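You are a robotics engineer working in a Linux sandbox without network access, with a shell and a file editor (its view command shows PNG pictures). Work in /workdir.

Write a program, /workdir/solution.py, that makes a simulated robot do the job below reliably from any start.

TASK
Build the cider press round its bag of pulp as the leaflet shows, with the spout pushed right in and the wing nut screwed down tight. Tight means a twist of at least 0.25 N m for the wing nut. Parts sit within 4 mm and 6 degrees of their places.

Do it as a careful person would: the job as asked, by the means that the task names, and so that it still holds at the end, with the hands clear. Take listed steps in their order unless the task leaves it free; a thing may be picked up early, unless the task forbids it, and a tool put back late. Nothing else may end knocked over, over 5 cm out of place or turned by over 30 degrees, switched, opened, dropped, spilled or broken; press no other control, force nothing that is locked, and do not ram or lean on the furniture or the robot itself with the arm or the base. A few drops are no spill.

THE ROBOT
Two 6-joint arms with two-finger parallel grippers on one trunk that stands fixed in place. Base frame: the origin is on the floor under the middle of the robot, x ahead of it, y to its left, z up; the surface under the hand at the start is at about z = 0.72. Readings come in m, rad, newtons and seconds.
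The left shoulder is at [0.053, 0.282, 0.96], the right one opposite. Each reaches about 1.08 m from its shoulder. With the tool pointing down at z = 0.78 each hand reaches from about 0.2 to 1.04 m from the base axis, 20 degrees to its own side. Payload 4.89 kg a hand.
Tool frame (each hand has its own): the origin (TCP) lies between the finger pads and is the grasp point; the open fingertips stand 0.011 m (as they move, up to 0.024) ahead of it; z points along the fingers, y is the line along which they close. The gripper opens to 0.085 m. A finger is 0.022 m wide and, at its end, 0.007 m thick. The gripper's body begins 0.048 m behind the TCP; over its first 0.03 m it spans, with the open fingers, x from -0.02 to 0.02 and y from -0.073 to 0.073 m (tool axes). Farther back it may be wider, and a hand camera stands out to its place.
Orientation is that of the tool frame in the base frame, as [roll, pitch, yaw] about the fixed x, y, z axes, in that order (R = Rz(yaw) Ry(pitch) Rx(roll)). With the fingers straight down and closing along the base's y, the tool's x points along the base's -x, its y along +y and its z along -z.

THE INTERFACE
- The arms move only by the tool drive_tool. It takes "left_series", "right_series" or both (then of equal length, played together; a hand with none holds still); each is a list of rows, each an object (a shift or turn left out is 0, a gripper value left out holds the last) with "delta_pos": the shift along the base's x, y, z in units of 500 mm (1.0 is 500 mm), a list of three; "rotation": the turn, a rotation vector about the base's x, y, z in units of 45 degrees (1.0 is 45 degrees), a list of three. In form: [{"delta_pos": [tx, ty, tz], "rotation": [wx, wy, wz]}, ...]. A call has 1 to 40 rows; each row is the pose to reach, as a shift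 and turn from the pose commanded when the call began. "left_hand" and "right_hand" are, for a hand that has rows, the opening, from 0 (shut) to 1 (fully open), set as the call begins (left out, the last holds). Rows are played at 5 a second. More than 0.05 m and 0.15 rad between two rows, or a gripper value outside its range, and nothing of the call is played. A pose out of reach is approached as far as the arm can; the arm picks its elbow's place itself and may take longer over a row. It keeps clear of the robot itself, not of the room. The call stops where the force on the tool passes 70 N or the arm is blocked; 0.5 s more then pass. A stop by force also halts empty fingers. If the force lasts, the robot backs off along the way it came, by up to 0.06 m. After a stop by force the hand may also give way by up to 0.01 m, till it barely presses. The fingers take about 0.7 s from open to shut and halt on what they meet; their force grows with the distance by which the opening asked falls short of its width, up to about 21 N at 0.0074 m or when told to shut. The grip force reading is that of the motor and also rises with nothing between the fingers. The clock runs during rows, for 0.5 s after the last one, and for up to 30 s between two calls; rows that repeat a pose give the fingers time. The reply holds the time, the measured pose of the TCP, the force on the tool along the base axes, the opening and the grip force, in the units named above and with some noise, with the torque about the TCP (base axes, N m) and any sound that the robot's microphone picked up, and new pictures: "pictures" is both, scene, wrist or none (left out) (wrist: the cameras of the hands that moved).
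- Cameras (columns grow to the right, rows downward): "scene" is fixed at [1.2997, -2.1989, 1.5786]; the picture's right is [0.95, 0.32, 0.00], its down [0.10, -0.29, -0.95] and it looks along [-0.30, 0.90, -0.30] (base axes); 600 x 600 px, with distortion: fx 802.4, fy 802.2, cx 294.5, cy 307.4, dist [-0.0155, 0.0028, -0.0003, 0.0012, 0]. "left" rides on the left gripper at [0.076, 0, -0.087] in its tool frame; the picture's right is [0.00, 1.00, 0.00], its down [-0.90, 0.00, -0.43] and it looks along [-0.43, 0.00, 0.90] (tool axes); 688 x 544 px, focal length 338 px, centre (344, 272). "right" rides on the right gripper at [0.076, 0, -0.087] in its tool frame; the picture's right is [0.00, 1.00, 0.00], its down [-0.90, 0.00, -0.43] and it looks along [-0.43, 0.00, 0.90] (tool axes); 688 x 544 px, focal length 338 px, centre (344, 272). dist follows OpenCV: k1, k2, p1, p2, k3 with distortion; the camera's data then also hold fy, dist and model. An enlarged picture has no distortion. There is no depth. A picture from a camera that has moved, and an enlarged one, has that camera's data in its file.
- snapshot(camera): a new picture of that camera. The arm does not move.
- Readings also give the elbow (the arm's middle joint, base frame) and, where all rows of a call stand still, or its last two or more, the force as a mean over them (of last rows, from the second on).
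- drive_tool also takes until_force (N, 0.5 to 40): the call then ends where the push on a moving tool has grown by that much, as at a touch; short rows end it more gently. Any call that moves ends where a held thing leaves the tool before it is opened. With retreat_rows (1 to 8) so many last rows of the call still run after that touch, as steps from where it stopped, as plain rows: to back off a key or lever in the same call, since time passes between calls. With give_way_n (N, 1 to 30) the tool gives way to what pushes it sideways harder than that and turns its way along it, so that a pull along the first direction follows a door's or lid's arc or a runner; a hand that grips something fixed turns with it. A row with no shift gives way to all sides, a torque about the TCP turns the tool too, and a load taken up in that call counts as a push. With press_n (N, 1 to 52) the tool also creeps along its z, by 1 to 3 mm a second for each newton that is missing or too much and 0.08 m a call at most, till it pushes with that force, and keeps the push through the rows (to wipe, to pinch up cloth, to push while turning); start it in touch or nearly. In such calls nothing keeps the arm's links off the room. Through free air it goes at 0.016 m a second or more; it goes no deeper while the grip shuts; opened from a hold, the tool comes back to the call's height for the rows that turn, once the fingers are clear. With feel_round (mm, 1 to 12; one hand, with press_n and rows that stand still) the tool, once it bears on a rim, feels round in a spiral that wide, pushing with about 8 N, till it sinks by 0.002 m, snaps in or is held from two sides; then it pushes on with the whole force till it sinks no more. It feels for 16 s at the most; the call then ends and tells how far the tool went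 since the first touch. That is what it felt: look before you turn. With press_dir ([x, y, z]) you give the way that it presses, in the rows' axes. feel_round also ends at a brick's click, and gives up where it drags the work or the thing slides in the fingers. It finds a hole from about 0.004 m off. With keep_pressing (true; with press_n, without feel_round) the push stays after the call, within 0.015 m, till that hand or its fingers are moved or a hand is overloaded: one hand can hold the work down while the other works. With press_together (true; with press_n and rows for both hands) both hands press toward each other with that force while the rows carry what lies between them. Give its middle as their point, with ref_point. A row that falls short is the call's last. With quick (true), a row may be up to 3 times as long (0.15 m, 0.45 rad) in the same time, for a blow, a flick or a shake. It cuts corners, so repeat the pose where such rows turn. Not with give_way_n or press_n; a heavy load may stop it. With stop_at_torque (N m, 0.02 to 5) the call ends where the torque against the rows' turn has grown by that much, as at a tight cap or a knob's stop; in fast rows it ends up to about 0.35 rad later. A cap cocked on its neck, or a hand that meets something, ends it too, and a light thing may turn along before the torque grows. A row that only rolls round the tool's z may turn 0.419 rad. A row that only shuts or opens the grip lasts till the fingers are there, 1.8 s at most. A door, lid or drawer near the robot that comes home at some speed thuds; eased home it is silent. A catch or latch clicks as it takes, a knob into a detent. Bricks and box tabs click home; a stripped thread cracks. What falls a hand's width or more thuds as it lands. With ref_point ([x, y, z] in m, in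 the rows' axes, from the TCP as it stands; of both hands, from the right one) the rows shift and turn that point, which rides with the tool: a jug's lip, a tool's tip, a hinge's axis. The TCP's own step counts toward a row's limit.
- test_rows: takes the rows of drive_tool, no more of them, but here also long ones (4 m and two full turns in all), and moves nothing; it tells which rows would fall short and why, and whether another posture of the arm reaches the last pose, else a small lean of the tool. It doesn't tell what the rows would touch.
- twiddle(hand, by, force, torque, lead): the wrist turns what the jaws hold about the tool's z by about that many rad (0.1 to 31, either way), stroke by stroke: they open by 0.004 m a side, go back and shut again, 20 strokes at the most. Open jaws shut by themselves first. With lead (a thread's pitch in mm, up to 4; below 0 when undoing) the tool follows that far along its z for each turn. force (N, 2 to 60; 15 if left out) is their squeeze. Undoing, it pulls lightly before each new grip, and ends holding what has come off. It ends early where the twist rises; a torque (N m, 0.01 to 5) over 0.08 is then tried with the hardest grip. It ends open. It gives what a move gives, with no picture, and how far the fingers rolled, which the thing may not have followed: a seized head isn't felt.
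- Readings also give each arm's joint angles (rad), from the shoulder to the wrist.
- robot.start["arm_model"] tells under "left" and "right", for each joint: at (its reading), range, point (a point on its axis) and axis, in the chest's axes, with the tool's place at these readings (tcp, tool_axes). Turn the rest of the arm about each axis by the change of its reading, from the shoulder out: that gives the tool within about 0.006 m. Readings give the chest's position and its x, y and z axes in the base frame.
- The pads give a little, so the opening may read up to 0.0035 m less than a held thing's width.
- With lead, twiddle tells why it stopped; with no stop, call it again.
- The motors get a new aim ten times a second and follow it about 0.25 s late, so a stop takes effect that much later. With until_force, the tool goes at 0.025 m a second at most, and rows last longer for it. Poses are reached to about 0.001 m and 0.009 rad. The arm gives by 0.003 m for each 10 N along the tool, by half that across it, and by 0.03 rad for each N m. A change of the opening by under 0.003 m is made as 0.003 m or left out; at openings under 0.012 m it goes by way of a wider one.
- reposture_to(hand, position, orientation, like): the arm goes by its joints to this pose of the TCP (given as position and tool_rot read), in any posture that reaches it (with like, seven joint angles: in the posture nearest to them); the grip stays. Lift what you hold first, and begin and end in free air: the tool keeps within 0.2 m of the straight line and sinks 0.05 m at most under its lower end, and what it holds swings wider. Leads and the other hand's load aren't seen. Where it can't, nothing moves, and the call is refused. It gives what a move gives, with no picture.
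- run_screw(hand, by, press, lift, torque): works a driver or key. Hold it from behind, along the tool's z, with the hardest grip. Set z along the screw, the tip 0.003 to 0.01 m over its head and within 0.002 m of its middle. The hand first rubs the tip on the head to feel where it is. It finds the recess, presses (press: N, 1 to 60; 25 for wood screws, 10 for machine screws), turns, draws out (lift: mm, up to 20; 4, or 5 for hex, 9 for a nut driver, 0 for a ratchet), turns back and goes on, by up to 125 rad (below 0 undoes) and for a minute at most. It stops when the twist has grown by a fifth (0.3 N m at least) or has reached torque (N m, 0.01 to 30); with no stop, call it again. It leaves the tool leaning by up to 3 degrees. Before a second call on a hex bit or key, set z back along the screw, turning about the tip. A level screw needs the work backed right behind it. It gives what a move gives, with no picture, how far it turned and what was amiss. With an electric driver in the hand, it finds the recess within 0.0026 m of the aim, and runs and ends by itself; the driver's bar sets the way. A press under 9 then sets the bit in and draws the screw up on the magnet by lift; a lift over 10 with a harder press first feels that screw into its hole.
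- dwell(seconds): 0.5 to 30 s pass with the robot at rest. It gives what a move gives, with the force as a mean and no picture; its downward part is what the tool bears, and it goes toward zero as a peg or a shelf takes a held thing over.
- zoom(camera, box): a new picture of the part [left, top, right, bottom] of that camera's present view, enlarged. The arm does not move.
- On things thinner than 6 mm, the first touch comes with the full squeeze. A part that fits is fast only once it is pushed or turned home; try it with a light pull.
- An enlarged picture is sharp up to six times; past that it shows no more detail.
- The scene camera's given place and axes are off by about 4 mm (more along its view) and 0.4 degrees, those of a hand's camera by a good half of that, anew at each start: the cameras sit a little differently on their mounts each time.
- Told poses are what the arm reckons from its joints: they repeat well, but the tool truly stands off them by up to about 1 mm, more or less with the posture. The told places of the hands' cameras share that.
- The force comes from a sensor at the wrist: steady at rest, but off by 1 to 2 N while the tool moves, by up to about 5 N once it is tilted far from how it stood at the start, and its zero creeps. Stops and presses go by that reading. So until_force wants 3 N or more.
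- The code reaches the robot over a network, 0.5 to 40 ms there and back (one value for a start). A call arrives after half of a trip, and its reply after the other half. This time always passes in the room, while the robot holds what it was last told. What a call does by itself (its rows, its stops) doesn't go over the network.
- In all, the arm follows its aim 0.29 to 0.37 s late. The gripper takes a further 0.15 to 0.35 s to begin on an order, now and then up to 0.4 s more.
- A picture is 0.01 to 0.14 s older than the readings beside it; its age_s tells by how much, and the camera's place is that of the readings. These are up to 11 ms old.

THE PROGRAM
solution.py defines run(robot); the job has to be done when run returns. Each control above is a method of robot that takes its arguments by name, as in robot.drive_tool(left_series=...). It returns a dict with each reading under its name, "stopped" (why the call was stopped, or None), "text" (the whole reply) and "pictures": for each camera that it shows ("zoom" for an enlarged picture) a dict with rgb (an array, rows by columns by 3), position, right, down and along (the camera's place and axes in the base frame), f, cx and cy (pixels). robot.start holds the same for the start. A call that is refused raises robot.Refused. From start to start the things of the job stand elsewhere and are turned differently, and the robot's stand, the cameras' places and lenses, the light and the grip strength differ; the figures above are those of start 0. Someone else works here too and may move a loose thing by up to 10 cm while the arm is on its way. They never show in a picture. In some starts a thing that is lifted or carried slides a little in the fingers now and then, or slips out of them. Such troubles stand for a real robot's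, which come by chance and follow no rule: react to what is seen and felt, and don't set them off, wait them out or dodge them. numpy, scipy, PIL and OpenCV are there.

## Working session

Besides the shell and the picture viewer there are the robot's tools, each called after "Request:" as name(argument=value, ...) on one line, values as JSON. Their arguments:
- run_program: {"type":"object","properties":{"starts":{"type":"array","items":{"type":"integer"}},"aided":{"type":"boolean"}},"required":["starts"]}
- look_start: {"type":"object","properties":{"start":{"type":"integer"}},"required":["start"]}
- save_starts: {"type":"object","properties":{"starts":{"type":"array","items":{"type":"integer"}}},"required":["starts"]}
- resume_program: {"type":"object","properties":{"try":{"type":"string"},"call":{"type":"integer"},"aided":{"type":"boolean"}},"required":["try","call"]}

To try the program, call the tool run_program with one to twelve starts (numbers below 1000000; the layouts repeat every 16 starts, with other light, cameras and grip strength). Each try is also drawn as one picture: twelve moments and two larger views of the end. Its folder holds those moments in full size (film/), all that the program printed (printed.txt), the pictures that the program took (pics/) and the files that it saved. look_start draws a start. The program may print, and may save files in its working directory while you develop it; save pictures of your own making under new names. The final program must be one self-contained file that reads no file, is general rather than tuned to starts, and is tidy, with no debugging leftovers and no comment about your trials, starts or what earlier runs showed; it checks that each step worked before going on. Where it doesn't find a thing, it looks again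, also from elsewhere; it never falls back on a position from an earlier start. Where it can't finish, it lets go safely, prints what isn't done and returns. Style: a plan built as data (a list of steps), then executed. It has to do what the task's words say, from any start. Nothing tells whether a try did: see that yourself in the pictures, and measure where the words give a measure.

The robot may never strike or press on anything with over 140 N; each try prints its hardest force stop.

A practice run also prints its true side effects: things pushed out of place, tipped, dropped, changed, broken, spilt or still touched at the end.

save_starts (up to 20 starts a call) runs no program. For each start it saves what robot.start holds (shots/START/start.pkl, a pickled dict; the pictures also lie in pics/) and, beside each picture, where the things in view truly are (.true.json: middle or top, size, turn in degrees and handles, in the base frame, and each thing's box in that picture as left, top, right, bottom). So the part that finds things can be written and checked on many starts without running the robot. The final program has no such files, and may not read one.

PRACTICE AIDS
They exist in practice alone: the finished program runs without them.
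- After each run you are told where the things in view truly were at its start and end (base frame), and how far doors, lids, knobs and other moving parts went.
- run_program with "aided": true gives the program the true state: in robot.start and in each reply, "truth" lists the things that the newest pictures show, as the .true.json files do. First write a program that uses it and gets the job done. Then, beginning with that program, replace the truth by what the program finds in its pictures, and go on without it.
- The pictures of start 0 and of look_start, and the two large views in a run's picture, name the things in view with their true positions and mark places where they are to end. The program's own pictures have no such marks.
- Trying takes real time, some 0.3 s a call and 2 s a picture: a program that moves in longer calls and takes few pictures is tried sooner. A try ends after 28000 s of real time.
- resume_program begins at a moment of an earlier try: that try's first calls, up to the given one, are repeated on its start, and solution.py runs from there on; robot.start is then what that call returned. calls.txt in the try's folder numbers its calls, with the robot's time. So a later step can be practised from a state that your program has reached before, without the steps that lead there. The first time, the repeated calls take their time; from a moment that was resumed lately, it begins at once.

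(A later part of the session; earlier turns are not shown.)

```bash
cd /workdir && cat src/40_hand.py src/45_kinds.py
```

```text
# ---------------------------------------------------------------------------------------------
# An arm with its gripper and camera
# ---------------------------------------------------------------------------------------------

FULL_OPENING = 0.085
ROLL_LIMIT = 2.92
JOINTS = [0, 1, 3, 4, 5, 6]


def fingertip(width):
    """How far the fingertips stand ahead of the tool centre point at this opening."""
    return np.sqrt(0.057 ** 2 - (width / 2 - 0.0052) ** 2) - 0.0325


def gripper_balls(width):
    """The gripper as balls (x, y, z, radius) in the tool frame."""
    tip, side = fingertip(width), width / 2
    finger = [(0.006, side + 0.0045, tip - 0.005, 0.005), (0.005, side + 0.007, tip - 0.015, 0.007),
              (0.004, side + 0.007, tip - 0.028, 0.008), (0.005, side + 0.018, tip - 0.049, 0.014),
              (0.002, 0.040 + side / 2.2, -0.047, 0.013), (0.002, 0.054 + side / 8, -0.068 - side / 3, 0.013)]
    balls = [(x * a, y * b, z, radius) for x, y, z, radius in finger for a in (-1, 1) for b in (-1, 1)]
    return np.array(balls + [(0, 0, -0.068, 0.021), (0, 0, -0.12, 0.04), (0, 0, -0.17, 0.042), (0, 0, -0.23, 0.05),
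                             (-0.045, 0, -0.10, 0.025), (0.08, 0, -0.10, 0.021)])


def moved_balls(pose, balls):
    centres = apply(pose, balls[:, :3]).reshape(-1, 3)
    return np.c_[centres, np.resize(balls[:, 3], len(centres))]


class Hand:
    """One arm: what it can reach, how it moves and what its camera sees."""

    def __init__(self, robot, side):
        self.robot, self.side, self.reading = robot, side, robot.start
        model = robot.start['arm_model'][side]
        self.chest = pose_of(np.transpose(robot.start['chest axes']), robot.start['chest position'])
        self.zero, self.limits, self.pivots, self.axes = (np.array(model[key])[JOINTS]
                                                          for key in ('at', 'range', 'point', 'axis'))
        self.axes /= norm(self.axes, axis=1, keepdims=True)
        self.zero_tool = pose_of(Rotation.from_matrix(np.transpose(model['tool_axes'])).as_matrix(), model['tcp'])
        self.base = apply(self.chest, self.pivots)[0]
        self.home = shift(self.base[0] + 0.33, self.base[1], NOMINAL_TABLE + 0.48) @ DOWN
        self.parked = self.body(self.home)
        self.aim = self.tool
        self.tint = table_tint(robot.start['pictures'][side]['rgb'])
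        self.mount = inv(self.tool) @ Picture(robot.start['pictures'][side], self.tint).told
        self.correction = np.eye(4)
        self.load = self.gripped = None

    @property
    def tool(self):
        rotation = Rotation.from_euler('xyz', self.reading[self.side + '_tool_rot'])
        return pose_of(rotation.as_matrix(), self.reading[self.side + '_position'])

    @property
    def width(self):
        return self.reading[self.side + '_width']

    @property
    def force(self):
        return np.array(self.reading.get(self.side + '_mean force', self.reading[self.side + '_ft_force']))

    @property
    def moment(self):
        return np.array(self.reading[self.side + '_moment'])

    def holds(self):
        """Whether the fingers stand at the width of the load."""
        return max(0.0015, self.load.kind.width - 0.004) < self.width < self.load.kind.width + 0.004

    def chain(self, angles):
        """The tool's pose, and a point and the axis of each joint, at these joint angles."""
        pose, pivots, axes = self.chest, [], []
        rotations = Rotation.from_rotvec(self.axes * (angles - self.zero)[:, None]).as_matrix()
        for pivot, axis, rotation in zip(self.pivots, self.axes, rotations):
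            pivots.append(pose[:3, :3] @ pivot + pose[:3, 3])
            axes.append(pose[:3, :3] @ axis)
            pose = pose @ pose_of(rotation, pivot - rotation @ pivot)
        return pose @ self.zero_tool, np.array(pivots), np.array(axes)

    def bearing(self, pose):
        return np.arctan2(*(pose[:2, 3] - self.base[:2])[::-1])

    def solve(self, target):
        """Joint angles for the tool pose in the arm's present posture, or None."""
        start, angles = self.chest @ self.zero_tool, self.zero.copy()
        swing = self.bearing(target) - self.bearing(start)
        angles[0] += swing * self.axes[0, 2]
        angles[5] += wrapped(heading(target) - heading(start) - swing) * self.axes[5, 2]
        for _ in range(25):
            tool, pivots, axes = self.chain(angles)
            error = difference(target, tool)
            if norm(error) < 1e-4:
                angles[5] = wrapped(angles[5])
                return angles
            jacobian = np.c_[np.cross(axes, tool[:3, 3] - pivots), axes].T
            step = np.linalg.solve(jacobian.T @ jacobian + 1e-5 * np.eye(6), jacobian.T @ error)
            angles += step * min(1, 0.4 / abs(step).max())
            angles[:5] = np.clip(angles[:5], *self.limits[:5].T)
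        return None

    def ease(self, *targets):
        """The least margin, in radians, to a straight elbow or a joint's limit at these tool poses."""
        least = np.inf
        for target in targets:
            angles = self.solve(target)
            if angles is None:
                return -1.0
            least = min(least, angles[2] - 0.25, 2.6 - angles[2], ROLL_LIMIT - abs(angles[5]),
                        abs(np.sin(angles[4])) - 0.25)
        return least

    def roll(self, target):
        """The wrist's angle at that tool pose, anticlockwise as seen from above."""
        return self.solve(target)[5] * self.axes[5, 2]

    def body(self, target):
        """The whole arm as balls, with the tool at target."""
        tool, pivots, _ = self.chain(self.solve(target))
        elbow = pivots[2] + (pivots[4] - pivots[3])
        links = [(pivots[1], elbow, 0.06), (elbow, pivots[2], 0.06), (pivots[2], pivots[3], 0.05),
                 (pivots[3], pivots[4], 0.055), (pivots[4], pivots[5], 0.055)]
        balls = [np.c_[np.linspace(start, end, 10), np.full(10, radius)] for start, end, radius in links]
        return np.vstack(balls + [moved_balls(tool, gripper_balls(0.03))])

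    def raised(self, pose, height):
        """The pose at that height or above, drawn in towards the shoulder as far as the reach demands."""
        pose = shift(z=max(0.0, height - pose[2, 3])) @ pose
        inward = turn(z=self.bearing(pose))[:3, 0] * -0.015
        nearer = (shift(*(inward * count)) @ pose for count in range(15))
        return next((option for option in nearer if self.ease(option) > 0), pose)

    def way(self, start, end, step=0.04, turn_step=0.13):
        """Poses along the straight way from start to end, turning the way round that the wrist allows."""
        first, last = self.solve(start), self.solve(end)
        yaw = 0.0 if first is None or last is None else (last - first)[[0, 5]] @ self.axes[[0, 5], 2]
        rest = difference(turn(z=-yaw) @ end, start)[3:]
        offset = end[:3, 3] - start[:3, 3]
        count = int(max(norm(offset) / step, norm(rest + (0, 0, yaw)) / turn_step)) + 1
        return [pose_of((turn(z=yaw * share) @ turn(*(rest * share)) @ start)[:3, :3], start[:3, 3] + offset * share)
                for share in np.arange(1, count + 1) / count]

    def path(self, targets, step=0.04):
        poses = [self.aim]
        for target in targets:
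            poses += self.way(poses[-1], target, step)
        return poses

    def play(self, poses, width=None, **options):
        """Drive through the poses; returns why the arm stopped short, or None."""
        if width is not None:
            options[self.side + '_hand'] = min(1.0, width / FULL_OPENING)
        while poses:
            steps = np.array([difference(pose, self.aim) for pose in poses[:40]])
            count = int(np.argmax(np.append(norm(steps[:, 3:], axis=1) > 2.9, True)))
            rows = [{'delta_pos': (step[:3] / 0.5).tolist(), 'rotation': (step[3:] / (np.pi / 4)).tolist()}
                    for step in steps[:count]]
            self.reading = self.robot.drive_tool(**{self.side + '_series': rows}, **options)
            trace(self, options)  #DEV
            stopped = self.reading['stopped']
            if stopped:
                self.aim = self.reached([self.aim] + poses[:count]) if "row's line" in stopped else self.tool
                if self.load is not None and 'left the tool' in stopped:
                    self.rest()
                    raise Setback(f'the {self.load.kind.name} slipped from the {self.side} hand')
                return stopped
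            self.aim, poses = poses[count - 1], poses[count:]
        return None

    def reached(self, poses):
        """The place on the line through the poses that is nearest to the tool."""
        line = [displaced(start, share * difference(end, start))
                for start, end in zip(poses, poses[1:]) for share in np.linspace(0, 1, 11)]
        return min(line, key=lambda pose: norm(pose[:3, 3] - self.tool[:3, 3]))

    def move(self, *targets, width=None, step=0.04):
        """Move through free air along straight lines."""
        poses = self.path(targets, step)
        stopped = self.play(poses[1:] + poses[-1:], width)
        if stopped or norm(self.tool[:3, 3] - targets[-1][:3, 3]) > 0.01:
            self.aim = self.tool
            raise Setback(f'the {self.side} hand did not get where it was sent ({stopped})')
        if norm(poses[-1][:3, 3] - poses[-2][:3, 3]) > 0.004:
            self.aim = self.tool

    def touch(self, target, force, step=0.002):
        """Creep towards target; returns whether a push of that force ended the move."""
        return self.play(self.way(self.aim, target, step, 0.02), until_force=force) is not None

    def rest(self, width=None):
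        """Stand still, setting the opening if one is given."""
        self.play([self.aim] * (3 if width is None else 1), width)

    def look(self, points=None):
        """A picture from this hand, enlarged to the points if any are given."""
        if points is None:
            data = self.robot.snapshot(camera=self.side)['pictures'][self.side]
        else:
            whole = self.robot.start['pictures'][self.side]
            size = np.array(whole['rgb'].shape[1::-1])
            local = apply(inv(self.tool @ self.mount @ self.correction), points)
            pixels = (whole['cx'], whole['cy']) + whole['f'] * local[:, :2] / np.maximum(local[:, 2:], 0.02)
            half = size * np.clip(((np.ptp(pixels, axis=0) + 24) / size).max(), 1 / 5, 1) / 2
            middle = np.clip((pixels.min(0) + pixels.max(0)) / 2, half, size - half)
            box = np.round([middle - half, middle + half]).astype(int).ravel().tolist()
            data = self.robot.zoom(camera=self.side, box=box)['pictures']['zoom']
        return Picture(data, self.tint, self.correction)


# ---------------------------------------------------------------------------------------------
# How each kind of thing is seen and held
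# ---------------------------------------------------------------------------------------------

PAD = 0.008
ANY_TURN = np.arange(24) * np.pi / 12
TILTS = (0.0, 0.25, -0.25, 0.5, -0.5)


@dataclass(eq=False)
class Kind:
    name: str
    shape: Shape                # all that is fitted
    outer: Shape                # what a search looks for
    marks: Optional[Shape]      # what shows the turn of a round thing
    columns: np.ndarray         # its bulk as upright cylinders: x, y, top, radius
    turns: Sequence             # the turns that leave it the same
    width: float = 0.0          # between the fingers on it
    opening: float = 0.0        # between the fingers on their way to it
    grips: Sequence = ()        # tool poses in its frame, the best first
    held: Optional[Shape] = None    # what shows of it in the fingers, if not its shape
    sag: float = 0.003          # how far it may tip against the fingers

    @property
    def radius(self):
        return (norm(self.columns[:, :2], axis=1) + self.columns[:, 3]).max()

    @property
    def height(self):
        return self.shape.outline[:, 2].max()


def grip_at(x, height, width, yaw=0.0, tilt=0.0):
    """The tool's pose in a part's frame, with the lowest corner of the fingertips at that height."""
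    pad_height = height + PAD * np.cos(tilt) + 0.011 * abs(np.sin(tilt))
    return shift(x, 0, pad_height) @ turn(z=yaw) @ turn(y=tilt) @ DOWN @ shift(z=PAD - fingertip(width))


def ring_kind(name, shape, columns, width, tips, tilts=TILTS):
    return Kind(name, shape, shape, None, np.array(columns), ANY_TURN, width, min(width + 0.024, FULL_OPENING),
                [grip_at(0, tips, width, tilt=tilt) for tilt in tilts])


THE_PAN = Kind('pan', PAN, RIM, PAN._replace(outline=SOCKET),
               np.array([(0, 0, RIM_HEIGHT, RIM_RADIUS), (0, 0, BAG_HEIGHT, 0.066), (0, 0, SPINDLE_HEIGHT, 0.008),
                         *grid([0.121, 0.134], [-0.0105, 0.0, 0.0105], [RIM_HEIGHT], [0.007])]), [0.0],
               SOCKET_WIDTH, 0.052, [grip_at(0.131, RIM_HEIGHT - 0.014, SOCKET_WIDTH, yaw) for yaw in (0, np.pi)])
A_RACK = Kind('rack', RACK, RACK, None, grid([-0.027, 0.027], span(0.093, 0.031), [RACK_HEIGHT], [0.024]),
              [0.0, np.pi])
A_STAVE = Kind('stave', STAVE_TOP, STAVE_TOP, None, grid([0], [-0.0085, 0, 0.0085], [STAVE_LENGTH], [0.0055]),
               [0.0, np.pi], STAVE_THICKNESS, 0.030,
               [grip_at(0, STAVE_LENGTH - 0.018, STAVE_THICKNESS, np.pi / 2)], HELD_STAVE)
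THE_SPOUT = Kind('spout', SPOUT, SPOUT, None, grid([-0.021, 0, 0.021], [0], [SPOUT_HEIGHT], [0.013]),
                 [0.0], SPOUT_WIDTH, 0.044,
                 [grip_at(-0.0095, 0.0025, SPOUT_WIDTH, yaw, tilt) for tilt in TILTS[:3] for yaw in (0, np.pi)])
THE_HOOP = Kind('hoop', HOOP, BAND, TABS,
                np.vstack([np.c_[dots(0.079, HOOP_HEIGHT, 40), np.full(40, 0.008)],
                           grid([-TAB_RADIUS, TAB_RADIUS], [-0.01, 0, 0.01], [TAB_TOP], [0.004])]),
                [0.0, np.pi], 0.004, 0.024,
                [grip_at(TAB_RADIUS, HOOP_HEIGHT + 0.002, 0.004, yaw) for yaw in (np.pi / 2, -np.pi / 2)], sag=0.05)
THE_PLATE = ring_kind('plate', PLATE, [(0, 0, 0.014, 0.0667), (0, 0, PLATE_HEIGHT, 0.023)], 0.046, 0.017,
                      (0.55, -0.55))
THE_BLOCK = ring_kind('block', BLOCK, [(0, 0, BLOCK_HEIGHT, 0.027)], 0.054, 0.007)
THE_WASHER = ring_kind('washer', WASHER, [(0, 0, WASHER_HEIGHT, 0.021)], 0.042, 0.003)
THE_NUT = Kind('wing nut', NUT, HUB, WINGS,
               np.array([(0, 0, NUT_HEIGHT, 0.018), *grid(span(0.04, 0.01), [0], [0.036], [0.006])]),
               [0.0, np.pi], 0.036, 0.056, [grip_at(0, 0.005, 0.036, tilt=tilt) for tilt in TILTS])
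LOOSE_PARTS = (THE_HOOP, THE_PLATE, THE_NUT, THE_BLOCK, THE_WASHER, THE_SPOUT)


class Thing:
    """A thing on the table, in a hand (its pose in the tool's frame) or built in (in the pan's frame)."""

    def __init__(self, kind, pose):
        self.kind, self.pose = kind, pose

    def outline(self, frame=np.eye(4)):
        return apply(frame @ self.pose, self.kind.shape.outline[:, :3])


def settled(picture, kind, guess, doubt, find_turn=False):
    """The pose of an upright thing that is within doubt of the guess."""
    pose = guess
    step = max(doubt / 5, 0.001)
    if kind.marks is None and len(kind.turns) <= 2:
        pose = picture.best(kind.shape, nearby(pose, doubt, step, 0.12, 0.03), step)
    else:
        pose = picture.best(kind.outer, nearby(pose, doubt, step), step)
    if find_turn and kind.marks is not None:
        pose = picture.best(kind.marks, turned_copies(picture.fit(kind.outer, pose), 0.02), 0.0015)
    elif find_turn and len(kind.turns) == 1:
        ends = [picture.fit(kind.shape, pose @ turn(z=angle)) for angle in (0, np.pi)]
        pose = picture.best(kind.shape, np.array(ends), 0.0005)
    return picture.fit(kind.shape, pose, reaches=(0.002, 0.0012, 0.0008))


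def in_fingers(picture, kind, tool, gripped):
    """The pose of a held thing, which may have slid or tipped since it was gripped, and how well that fits."""
    shape, pads = kind.held or kind.shape, tool @ shift(z=fingertip(kind.width) - PAD)
    local = inv(pads) @ tool @ gripped
    freedom = np.array([0.001, 0.0005, 0.001, kind.sag, 0.02, 0.01])
    reaches = (0.004, 0.002, 0.001) if kind is THE_HOOP else (0.0015, 0.001, 0.0005)
    kept = picture.fit(shape, pads @ local, freedom, reaches, pads, 0.0005)
    slides = pads @ twist(grid(span(0.012, 0.0015), [0], span(0.015, 0.0015), [0], span(0.6, 0.04), [0])) @ inv(pads) @ kept
    slid = picture.best(shape, slides, 0.0015)
    slides = pads @ twist(grid(span(0.0015, 0.0005), [0], span(0.003, 0.0005), [0], span(0.04, 0.01), [0])) @ inv(pads) @ slid
    slid = picture.fit(shape, picture.best(shape, slides, 0.0005), freedom * (3, 1, 3, 1, 3, 1), reaches, pads, 0.0003)
    fits = picture.support(shape, kept, 0.0003), picture.support(shape, slid, 0.0003)
    log('fingers', kind.name, *fits, six(inv(pads) @ kept @ inv(local)), six(inv(pads) @ slid @ inv(local)))  #DEV
    return (slid, fits[1]) if fits[1] > 1.15 * fits[0] else (kept, fits[0])


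def likeness(picture, kind, pose):
    """From 0 to 1, how well the picture bears out a loose thing at that pose."""
    tolerance = 0.002 if kind is THE_PAN else 0.0006
    return picture.support(kind.outer, pose, tolerance) * picture.colour_match(kind.outer, pose, True)
```

```bash
cd /workdir && cat src/50_bench.py src/60_handling.py
```

```text
# ---------------------------------------------------------------------------------------------
# The table: where things are, and how the hands get about over them
# ---------------------------------------------------------------------------------------------

LOOKOUTS = [(0.58, -0.33), (0.58, 0.2), (0.42, -0.25), (0.66, -0.1), (0.42, 0.15), (0.7, -0.55), (0.7, 0.4)]
WORK_AREA = np.arange(0.28, 1.04, 0.004), np.arange(-0.84, 0.64, 0.004)
# The leaflet leans back at the robot's edge of the table; the hands keep out of that strip.
BACK_STRIP = np.vstack([grid([0.28 - 0.55 * top], span(0.8, 0.04), [top], [0.04]) for top in np.arange(1, 6) * 0.05])
ARM_SPACING = 0.065
# Turn about the upright from the arm's bearing, lean towards the shoulder and lean to the side.
CALIBRATION_VIEWS = [(-2.1, 0.1, 0.0), (-1.0, 0.35, 0.25), (0.1, -0.1, -0.15), (1.2, 0.35, -0.25), (2.2, 0.1, 0.15)]


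class Bench:
    """What is known of the things on the table, and safe ways between them."""

    def __init__(self, robot):
        self.robot = robot
        self.hands = [Hand(robot, side) for side in ('left', 'right')]
        self.table = NOMINAL_TABLE
        self.things, self.built = [], []
        self.ground, self.lost = None, set()

    def known(self, kind):
        return [thing for thing in self.things if thing.kind is kind]

    @property
    def pan(self):
        return self.known(THE_PAN)[0]

    def other(self, hand):
        return self.hands[hand is self.hands[0]]

    def nearest_hand(self, place):
        return min(self.hands, key=lambda hand: (hand.load is not None, norm(hand.base[:2] - place[:2])))

    def columns(self, ignore=()):
        columns = [moved_balls(thing.pose, thing.kind.columns) for thing in self.things if thing not in ignore]
        columns += [moved_balls(self.pan.pose @ thing.pose, thing.kind.columns)
                    for thing in self.built if thing not in ignore]
        return np.vstack(columns + [moved_balls(shift(z=self.table), BACK_STRIP)])

    def gaps(self, points, radius=0.0, ignore=()):
        """How far level discs of that radius round the points are from the nearest thing."""
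        columns = self.columns(ignore)
        across = cdist(points[:, :2], columns[:, :2]) - columns[:, 3] - radius
        return np.hypot(np.maximum(across, 0), np.maximum(points[:, 2:] - columns[:, 2], 0)).min(1)

    def room(self, tools, width, load=None, ignore=()):
        """The least gap between the things and a gripper, with its load, at these tool poses."""
        tools = np.array(tools)
        balls = moved_balls(tools, gripper_balls(width))
        room = (self.gaps(balls[:, :3], ignore=ignore) - balls[:, 3]).min()
        if load is not None:
            room = min(room, self.gaps((tools @ load.pose)[:, :3, 3], load.kind.radius, ignore).min())
        return room

    @staticmethod
    def apart(first, second):
        """The gap between two bodies given as balls."""
        return (cdist(first[:, :3], second[:, :3]) - first[:, 3:] - second[:, 3]).min()

    def travel(self, hand, target, width=None, alone=True):
        """Go up, over and down to the target, as high as the reach allows; alone parks the other hand."""
        other = self.other(hand)
        if alone and norm(other.aim[:3, 3] - other.home[:3, 3]) > 0.02:
            self.travel(other, other.home, alone=False)
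        opening = hand.width if width is None else max(width, hand.width)
        needed = min(0.012, self.room([hand.aim, target], opening, hand.load) - 0.002)
        hanging = 0.03 if hand.load is None else max(0.03, hand.load.pose[2, 3])
        bystander = other.body(other.aim)
        spacing = min(ARM_SPACING, self.apart(hand.body(hand.aim), bystander) - 0.01)
        for height in self.table + hanging + np.arange(SPINDLE_HEIGHT + 0.04, 0.0, -0.03):
            corners = [hand.raised(hand.aim, height), hand.raised(target, height), target]
            poses = hand.path(corners, 0.015)
            if (self.room(poses, opening, hand.load) > needed and hand.ease(*poses[1::3]) > -0.1
                    and all(self.apart(hand.body(pose), bystander) > spacing for pose in poses[1::3])):
                return hand.move(*corners, width=width)
        raise Setback(f'there is no free way for the {hand.side} hand')

    def survey(self, *kinds):
        """Find things of these kinds afresh, from one lookout after another."""
        old = [thing for thing in self.things if thing.kind in kinds]
        wanted = list(kinds) + [A_RACK] * (A_RACK in kinds)
        for x, y in LOOKOUTS:
            hand = self.nearest_hand(np.array([x, y]))
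            lookout = hand.raised(shift(x, y, self.table) @ DOWN, self.table + 0.5)
            if norm(lookout[:2, 3] - (x, y)) > 0.15:
                continue
            self.travel(hand, lookout, None if hand.load else FULL_OPENING)
            picture = hand.look()
            for kind in list(wanted):
                thing = self.spot(hand, picture, kind, old)
                if thing is not None:
                    self.things = [kept for kept in self.things if kept.kind is not kind or kept not in old]
                    self.things.append(thing)
                    wanted.remove(kind)
            if not wanted:
                return
        raise Setback('the ' + ' and the '.join(kind.name for kind in wanted) + ' could not be found')

    def spot(self, hand, picture, kind, ignore):
        """Search the picture for a thing of that kind, and confirm it in an enlarged picture."""
        places = grid(*WORK_AREA, [self.table])
        places = places[picture.shows(picture.project(places), 10)]
        turn_step = None if kind.marks is not None or len(kind.turns) > 2 else 0.007 / kind.radius
        taken = [thing for thing in self.things if thing not in ignore]
        for thing in taken:
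            for x, y, _, radius in moved_balls(thing.pose, thing.kind.columns):
                places = places[np.hypot(places[:, 0] - x, places[:, 1] - y) > radius + 0.008]
        for merit, guess in sorted(search(picture, kind.outer, places, turn_step), key=lambda found: -found[0]):
            if merit < 0.3:
                break
            thing = Thing(kind, guess)
            close = hand.look(apply(guess, np.vstack([dots(kind.radius, 0.0), dots(kind.radius, kind.height)])))
            thing.pose = settled(close, kind, guess, 0.004, find_turn=True)
            log('spot', kind.name, hand.side, merit, likeness(close, kind, thing.pose), close.colour_match(kind.outer, thing.pose, True), close.support(kind.shape, thing.pose), six(thing.pose))  #DEV
            mark(close, kind.shape, thing.pose, kind.name)  #DEV
            if likeness(close, kind, thing.pose) > (0.33 if kind in (THE_PAN, A_RACK) else 0.45):
                return thing
        return None

    def pan_view(self, hand, yaw=0.0, lean_in=0.1, lean_aside=0.0):
        """A tool pose from which the whole pan shows above the fingers."""
        centre = shift(*self.pan.pose[:2, 3], self.table + RIM_HEIGHT)
        views = [centre @ turn(z=hand.bearing(centre)) @ turn(lean_aside, -lean_in - more) @ turn(z=yaw) @ DOWN
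                 @ shift(-0.01, 0, -0.25 / np.cos(lean_in + more) ** 0.5) for more in np.arange(0, 0.6, 0.05)]
        return next((view for view in views if hand.ease(view) > 0.1), None)

    def calibrate(self, hand):
        """Find how the camera truly sits on the hand, from views of the pan at several turns and leans."""
        pictures, edges = [], []
        for view in (self.pan_view(hand, *angles) for angles in CALIBRATION_VIEWS):
            if view is None:
                continue
            self.travel(hand, view, FULL_OPENING)
            picture = hand.look(apply(self.pan.pose, dots(0.15, RIM_HEIGHT, 16)))
            offsets = grid(span(0.016, 0.002), span(0.016, 0.002), span(0.012, 0.004), [0], [0], [0])
            pose = picture.best(PAN, self.pan.pose @ twist(offsets), 0.0015)
            pose = picture.fit(RIM, pose, [0.01, 0.01, 0.004, 0.004, 0.004, 1e-5])
            pose = picture.best(PAN, turned_copies(pose, 0.01, 0.08), 0.001)
            pose = picture.fit(PAN, pose, [0.01, 0.01, 0.004, 0.006, 0.006, 0.1], (0.002, 0.001, 0.0007))
            log('cal view', hand.side, picture.support(RIM, pose), picture.support(PAN, pose), six(pose, self.pan.pose))  #DEV
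            if picture.support(RIM, pose) < 0.3:
                self.survey(THE_PAN)
                raise Setback('the pan is not where it was')
            pictures.append(picture)
            edges.append(picture.edges(PAN, pose, 0.0007))
        # The unknowns, in units of their likely sizes: the mount, the pan, and the arm's error at each view.
        sizes = np.array([[0.003] * 3 + [0.005] * 3, [0.02, 0.02, 0.001, 1e-4, 1e-4, 0.1]]
                         + [[0.0002] * 3 + [0.0005] * 3] * len(pictures))
        level = shift(z=self.table - self.pan.pose[2, 3]) @ self.pan.pose

        def errors(unknowns):
            mount, moved, *strays = twist(unknowns.reshape(-1, 6) * sizes)
            misfits = [picture.misfit(found, level @ moved, picture.told @ stray @ mount)
                       for picture, found, stray in zip(pictures, edges, strays)]
            return np.concatenate([softened(np.concatenate(misfits), 0.7), unknowns])

        unknowns = least_squares(errors, np.zeros(sizes.size), max_nfev=40).x.reshape(-1, 6)
        log('cal', hand.side, unknowns[:2] * sizes[:2] * 1000, 'strays', abs(unknowns[2:]).max(0))  #DEV
        if len(pictures) < 3 or abs(unknowns[2:]).max() > 10:
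            self.survey(THE_PAN)
            raise Setback(f'the views of the {hand.side} camera do not agree')
        hand.correction, moved = twist(unknowns[:2] * sizes[:2])
        self.table += moved[2, 3] / 2
        self.pan.pose = shift(*(level @ moved)[:2, 3], self.table) @ turn(z=heading(level @ moved))

    def count_staves(self):
        """Find the racks afresh, and the staves that stand in them."""
        self.survey(A_RACK)
        staves = []
        for rack in self.known(A_RACK):
            hand = self.nearest_hand(rack.pose[:3, 3])
            self.travel(hand, hand.raised(shift(*rack.pose[:3, 3]) @ DOWN, self.table + 0.33), FULL_OPENING)
            picture = hand.look(np.vstack([rack.outline(), rack.outline(shift(z=0.11))]))
            rack.pose = settled(picture, A_RACK, rack.pose, 0.004)
            options = []
            for pose in (rack.pose, rack.pose @ turn(z=np.pi)):
                slots = [picture.fit(STAVE_TOP, pose @ shift(x, y, RACK_FLOOR), reaches=(0.0015, 0.0008))
                         for x, y in RACK_SLOTS]
                log('slots', [round(float(picture.support(STAVE_TOP, slot)), 2) for slot in slots])  #DEV
                options.append((pose, [slot for slot in slots if picture.support(STAVE_TOP, slot) > 0.4]))
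            rack.pose, slots = max(options, key=lambda option: len(option[1]))
            mark(picture, STAVE_TOP, slots[0] if slots else rack.pose, 'staves')  #DEV
            staves += [Thing(A_STAVE, slot) for slot in slots]
        self.things = [thing for thing in self.things if thing.kind is not A_STAVE] + staves


# ---------------------------------------------------------------------------------------------
# Taking things up and setting them down
# ---------------------------------------------------------------------------------------------

HOVER = 0.07
Choice = namedtuple('Choice', 'rating hand grip pose')


def best_of(choices):
    return max(choices, key=lambda choice: choice.rating)


class Handler(Bench):
    """Chooses hands and grips, and watches what they hold."""

    def rating(self, hand, tools, width, rise, ignore=()):
        """Above 0 where the hand can work at these tool poses, and above 1 where it can with ease."""
        room = self.room(tools, width, ignore=ignore)
        ease = hand.ease(*tools, shift(z=rise) @ tools[0]) if room > 0 else -1
        if ease <= 0:
            return -1
        above = moved_balls(shift(*tools[0][:2, 3], self.table + 0.4) @ DOWN, np.array([(0, 0, -0.1, 0.1)]))
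        space = self.apart(above, self.other(hand).parked)
        return min(ease / 0.25, room / 0.006, space / 0.06, 1) + 0.1 * min(ease, 1) + 3 * min(room, 0.03)

    def best_turn(self, hand, kind, pose, grip, width, rise, ignore=()):
        """Of the turns that leave a thing at that pose the same, the one that suits this grip best."""
        poses = [pose @ turn(z=angle) for angle in kind.turns]
        return best_of(Choice(self.rating(hand, [pose @ grip], width, rise, ignore), hand, grip, pose)
                       for pose in poses)

    def best_pick(self, hand, thing, grip):
        return self.best_turn(hand, thing.kind, thing.pose, grip, thing.kind.opening, HOVER, [thing])

    def choose(self, thing, suits):
        """The hand and grip for a thing; suits(hand, grip) rates them for where it is going."""
        choices = []
        for grip in thing.kind.grips:
            for hand in self.hands:
                pick = self.best_pick(hand, thing, grip)
                choices.append(pick._replace(rating=min(pick.rating, suits(hand, grip))) if pick.rating > 0 else pick)
            if best_of(choices).rating > 1:
                break
        return best_of(choices)

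    def fetch(self, kind, suits, which=None):
        """Returns a hand that holds a thing of that kind in a way that suits where it is going."""
        for hand in self.hands:
            if hand.load is not None and hand.load.kind is kind:
                if suits(hand, inv(hand.gripped)) > 0:
                    return hand
                self.put_on_table(hand, self.free_pose(hand))
        if not self.known(kind):
            self.find_again(kind)
        thing = self.known(kind)[0] if which is None else which()
        choice = self.choose(thing, suits)
        log('choice', kind.name, choice.rating, choice.hand.side, six(choice.grip @ inv(DOWN)), six(choice.pose))  #DEV
        if choice.rating <= 0:
            self.pass_on(thing, suits)
            return self.fetch(kind, suits, which)
        self.take(thing, choice)
        return choice.hand

    def find_again(self, kind):
        if kind is A_STAVE:
            self.count_staves()
        else:
            self.survey(kind)

    def take(self, thing, choice):
        """Look at the thing from close by, grip it and lift it."""
        kind, hand, grip = thing.kind, choice.hand, choice.grip
        self.travel(hand, choice.pose @ grip @ shift(z=-HOVER), kind.opening)
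        picture = hand.look(apply(choice.pose, np.vstack([kind.shape.outline[:, :3], dots(0.02, kind.height)])))
        pose = settled(picture, kind, choice.pose, 0.004)
        log('close', kind.name, picture.support(kind.outer, pose, 0.0006), six(pose, choice.pose))  #DEV
        mark(picture, kind.shape, pose, 'close ' + kind.name)  #DEV
        if picture.support(kind.outer, pose, 0.0006) < 0.4:
            self.find_again(kind)
            raise Setback(f'the {kind.name} was not where it had been')
        thing.pose = pose
        self.grasp(hand, thing, grip)
        self.things.remove(thing)
        aside = self.way_out(hand)
        hand.move(shift(z=0.004) @ hand.aim, shift(*aside, 0.004) @ hand.aim, shift(*aside, 0.03) @ hand.aim, step=0.01)
        self.measure_load(hand)

    def grasp(self, hand, thing, grip):
        """From close above the thing, go down round it and shut the fingers."""
        tool = thing.pose @ grip
        hand.move(tool @ shift(z=-0.04))
        if hand.touch(tool, 6, 0.004):
            hand.move(tool @ shift(z=-HOVER))
            raise Setback(f'the fingers met something on their way to the {thing.kind.name}')
        hand.rest(0.0)
        ahead, _, deeper = (inv(hand.tool) @ tool)[:3, 3]
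        hand.load = Thing(thing.kind, shift(ahead, 0, deeper) @ inv(grip))
        hand.gripped = hand.load.pose

    def way_out(self, hand):
        """The least level shift that brings a thing just gripped out from under the pan and its spout."""
        bulk = moved_balls(hand.tool @ hand.load.pose, hand.load.kind.columns)
        below = [thing for thing in self.things if thing is not self.pan]
        shifts = grid(span(0.04, 0.005), span(0.04, 0.005), [0.0])
        for aside in shifts[np.argsort(norm(shifts, axis=1))]:
            if (self.gaps(bulk[:, :3] + aside, bulk[:, 3:], below).min() > 0.003 and not aside.any()
                    or self.gaps((bulk[:, :3] + aside) * (1, 1, 0), bulk[:, 3:]).min() > 0.005
                    and self.room([shift(*aside * share) @ hand.tool for share in (0.5, 1)], hand.width) > 0):
                return aside[:2]
        return np.zeros(2)

    def measure_load(self, hand):
        """See how the load lies in the fingers now."""
        kind, tool = hand.load.kind, hand.tool
        if not hand.holds():
            raise Setback(f'the {kind.name} is not in the fingers')
        outline = apply(hand.load.pose, (kind.held or kind.shape).outline[:, :3])
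        picture = hand.look(apply(tool, np.vstack([outline + (0.012, 0, 0), outline - (0.012, 0, 0)])))
        pose, fit = in_fingers(picture, kind, tool, hand.gripped)
        mark(picture, kind.held or kind.shape, pose, 'held ' + kind.name)  #DEV
        hand.load.pose = inv(tool) @ pose

    def measure_pan(self, hand):
        """Bring the pan's place up to date from where the hand stands, unless the load hides it."""
        picture = hand.look(apply(self.pan.pose, dots(0.145, RIM_HEIGHT, 16)))
        pose = picture.fit(PAN, self.pan.pose, [0.002, 0.002, 1e-5, 1e-5, 1e-5, 0.01])
        log('pan', hand.side, picture.support(RIM, pose), picture.support(PAN, pose), six(pose, self.pan.pose))  #DEV
        mark(picture, PAN, pose, 'pan')  #DEV
        if picture.support(RIM, pose) > 0.2:
            self.pan.pose = pose

    def lower(self, hand, seat, mouth, force=5.0):
        """Lower the load, slowly from mouth above its seat on; returns how far above the seat it stops."""
        target = seat @ inv(hand.load.pose)
        slow = shift(z=mouth + 0.006) @ target
        if hand.aim[2, 3] < slow[2, 3] + 0.003 or not hand.touch(slow, force, 0.005):
            hand.touch(shift(z=-0.008) @ target, force, 0.0015)
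        log('lower', hand.load.kind.name, six(hand.tool @ hand.load.pose, seat), hand.force)  #DEV
        return hand.tool[2, 3] - target[2, 3]

    def let_go(self, hand, rise=HOVER):
        """Open the fingers a little and rise; returns the thing, with its pose in the base frame."""
        thing, hand.load = hand.load, None
        thing.pose = hand.tool @ thing.pose
        hand.rest(thing.kind.width + 0.012)
        hand.move(shift(z=rise) @ hand.aim, step=0.025)
        return thing

    def free_places(self, kind):
        """Places with room for such a thing among those on the table, the handiest for both arms first."""
        places = grid(WORK_AREA[0][::5], WORK_AREA[1][::5], [self.table])
        places = places[[cv2.pointPolygonTest(self.ground, tuple(place[:2]), True) > -0.02 for place in places]]
        gaps = self.gaps(places, kind.radius)
        reach = cdist(places[:, :2], [hand.base[:2] for hand in self.hands]).max(1)
        order = np.argsort(np.maximum(reach, 0.7) - 2 * np.minimum(gaps, 0.06))
        return places[order[gaps[order] > 0.02]]

    def free_pose(self, hand):
        """Where this hand can set its load down."""
        kind, grip = hand.load.kind, inv(hand.load.pose)
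        for place, angle in product(self.free_places(kind), ANY_TURN[::3]):
            if self.rating(hand, [shift(*place) @ turn(z=angle) @ grip], kind.opening, HOVER) > 1:
                return shift(*place) @ turn(z=angle)
        raise Setback(f'there is no free place for the {kind.name}')

    def put_on_table(self, hand, pose):
        self.travel(hand, shift(z=0.04) @ pose @ inv(hand.load.pose))
        self.measure_load(hand)
        hand.move(shift(z=0.03) @ pose @ inv(hand.load.pose))
        self.lower(hand, pose, 0.002)
        thing = self.let_go(hand)
        thing.pose = shift(*thing.pose[:2, 3], pose[2, 3]) @ turn(z=heading(thing.pose))
        self.things.append(thing)

    def pass_on(self, thing, suits):
        """Move a thing to a place on the table from where a hand can take it in a way that suits."""
        kind = thing.kind
        pick = self.choose(thing, lambda hand, grip: np.inf)
        takers = [(hand, grip) for grip in kind.grips for hand in self.hands if suits(hand, grip) > 0]
        if pick.rating > 0 and takers:
            for place, angle in product(self.free_places(kind)[:40], ANY_TURN[::2]):
                there = Thing(kind, shift(*place) @ turn(z=angle))
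                if (self.rating(pick.hand, [there.pose @ pick.grip], kind.opening, HOVER, [thing]) > 1
                        and any(self.best_pick(hand, there, grip).rating > 1 for hand, grip in takers)):
                    self.take(thing, pick)
                    return self.put_on_table(pick.hand, there.pose)
        self.find_again(kind)
        raise Setback(f'no hand can bring the {kind.name} to its place')
```

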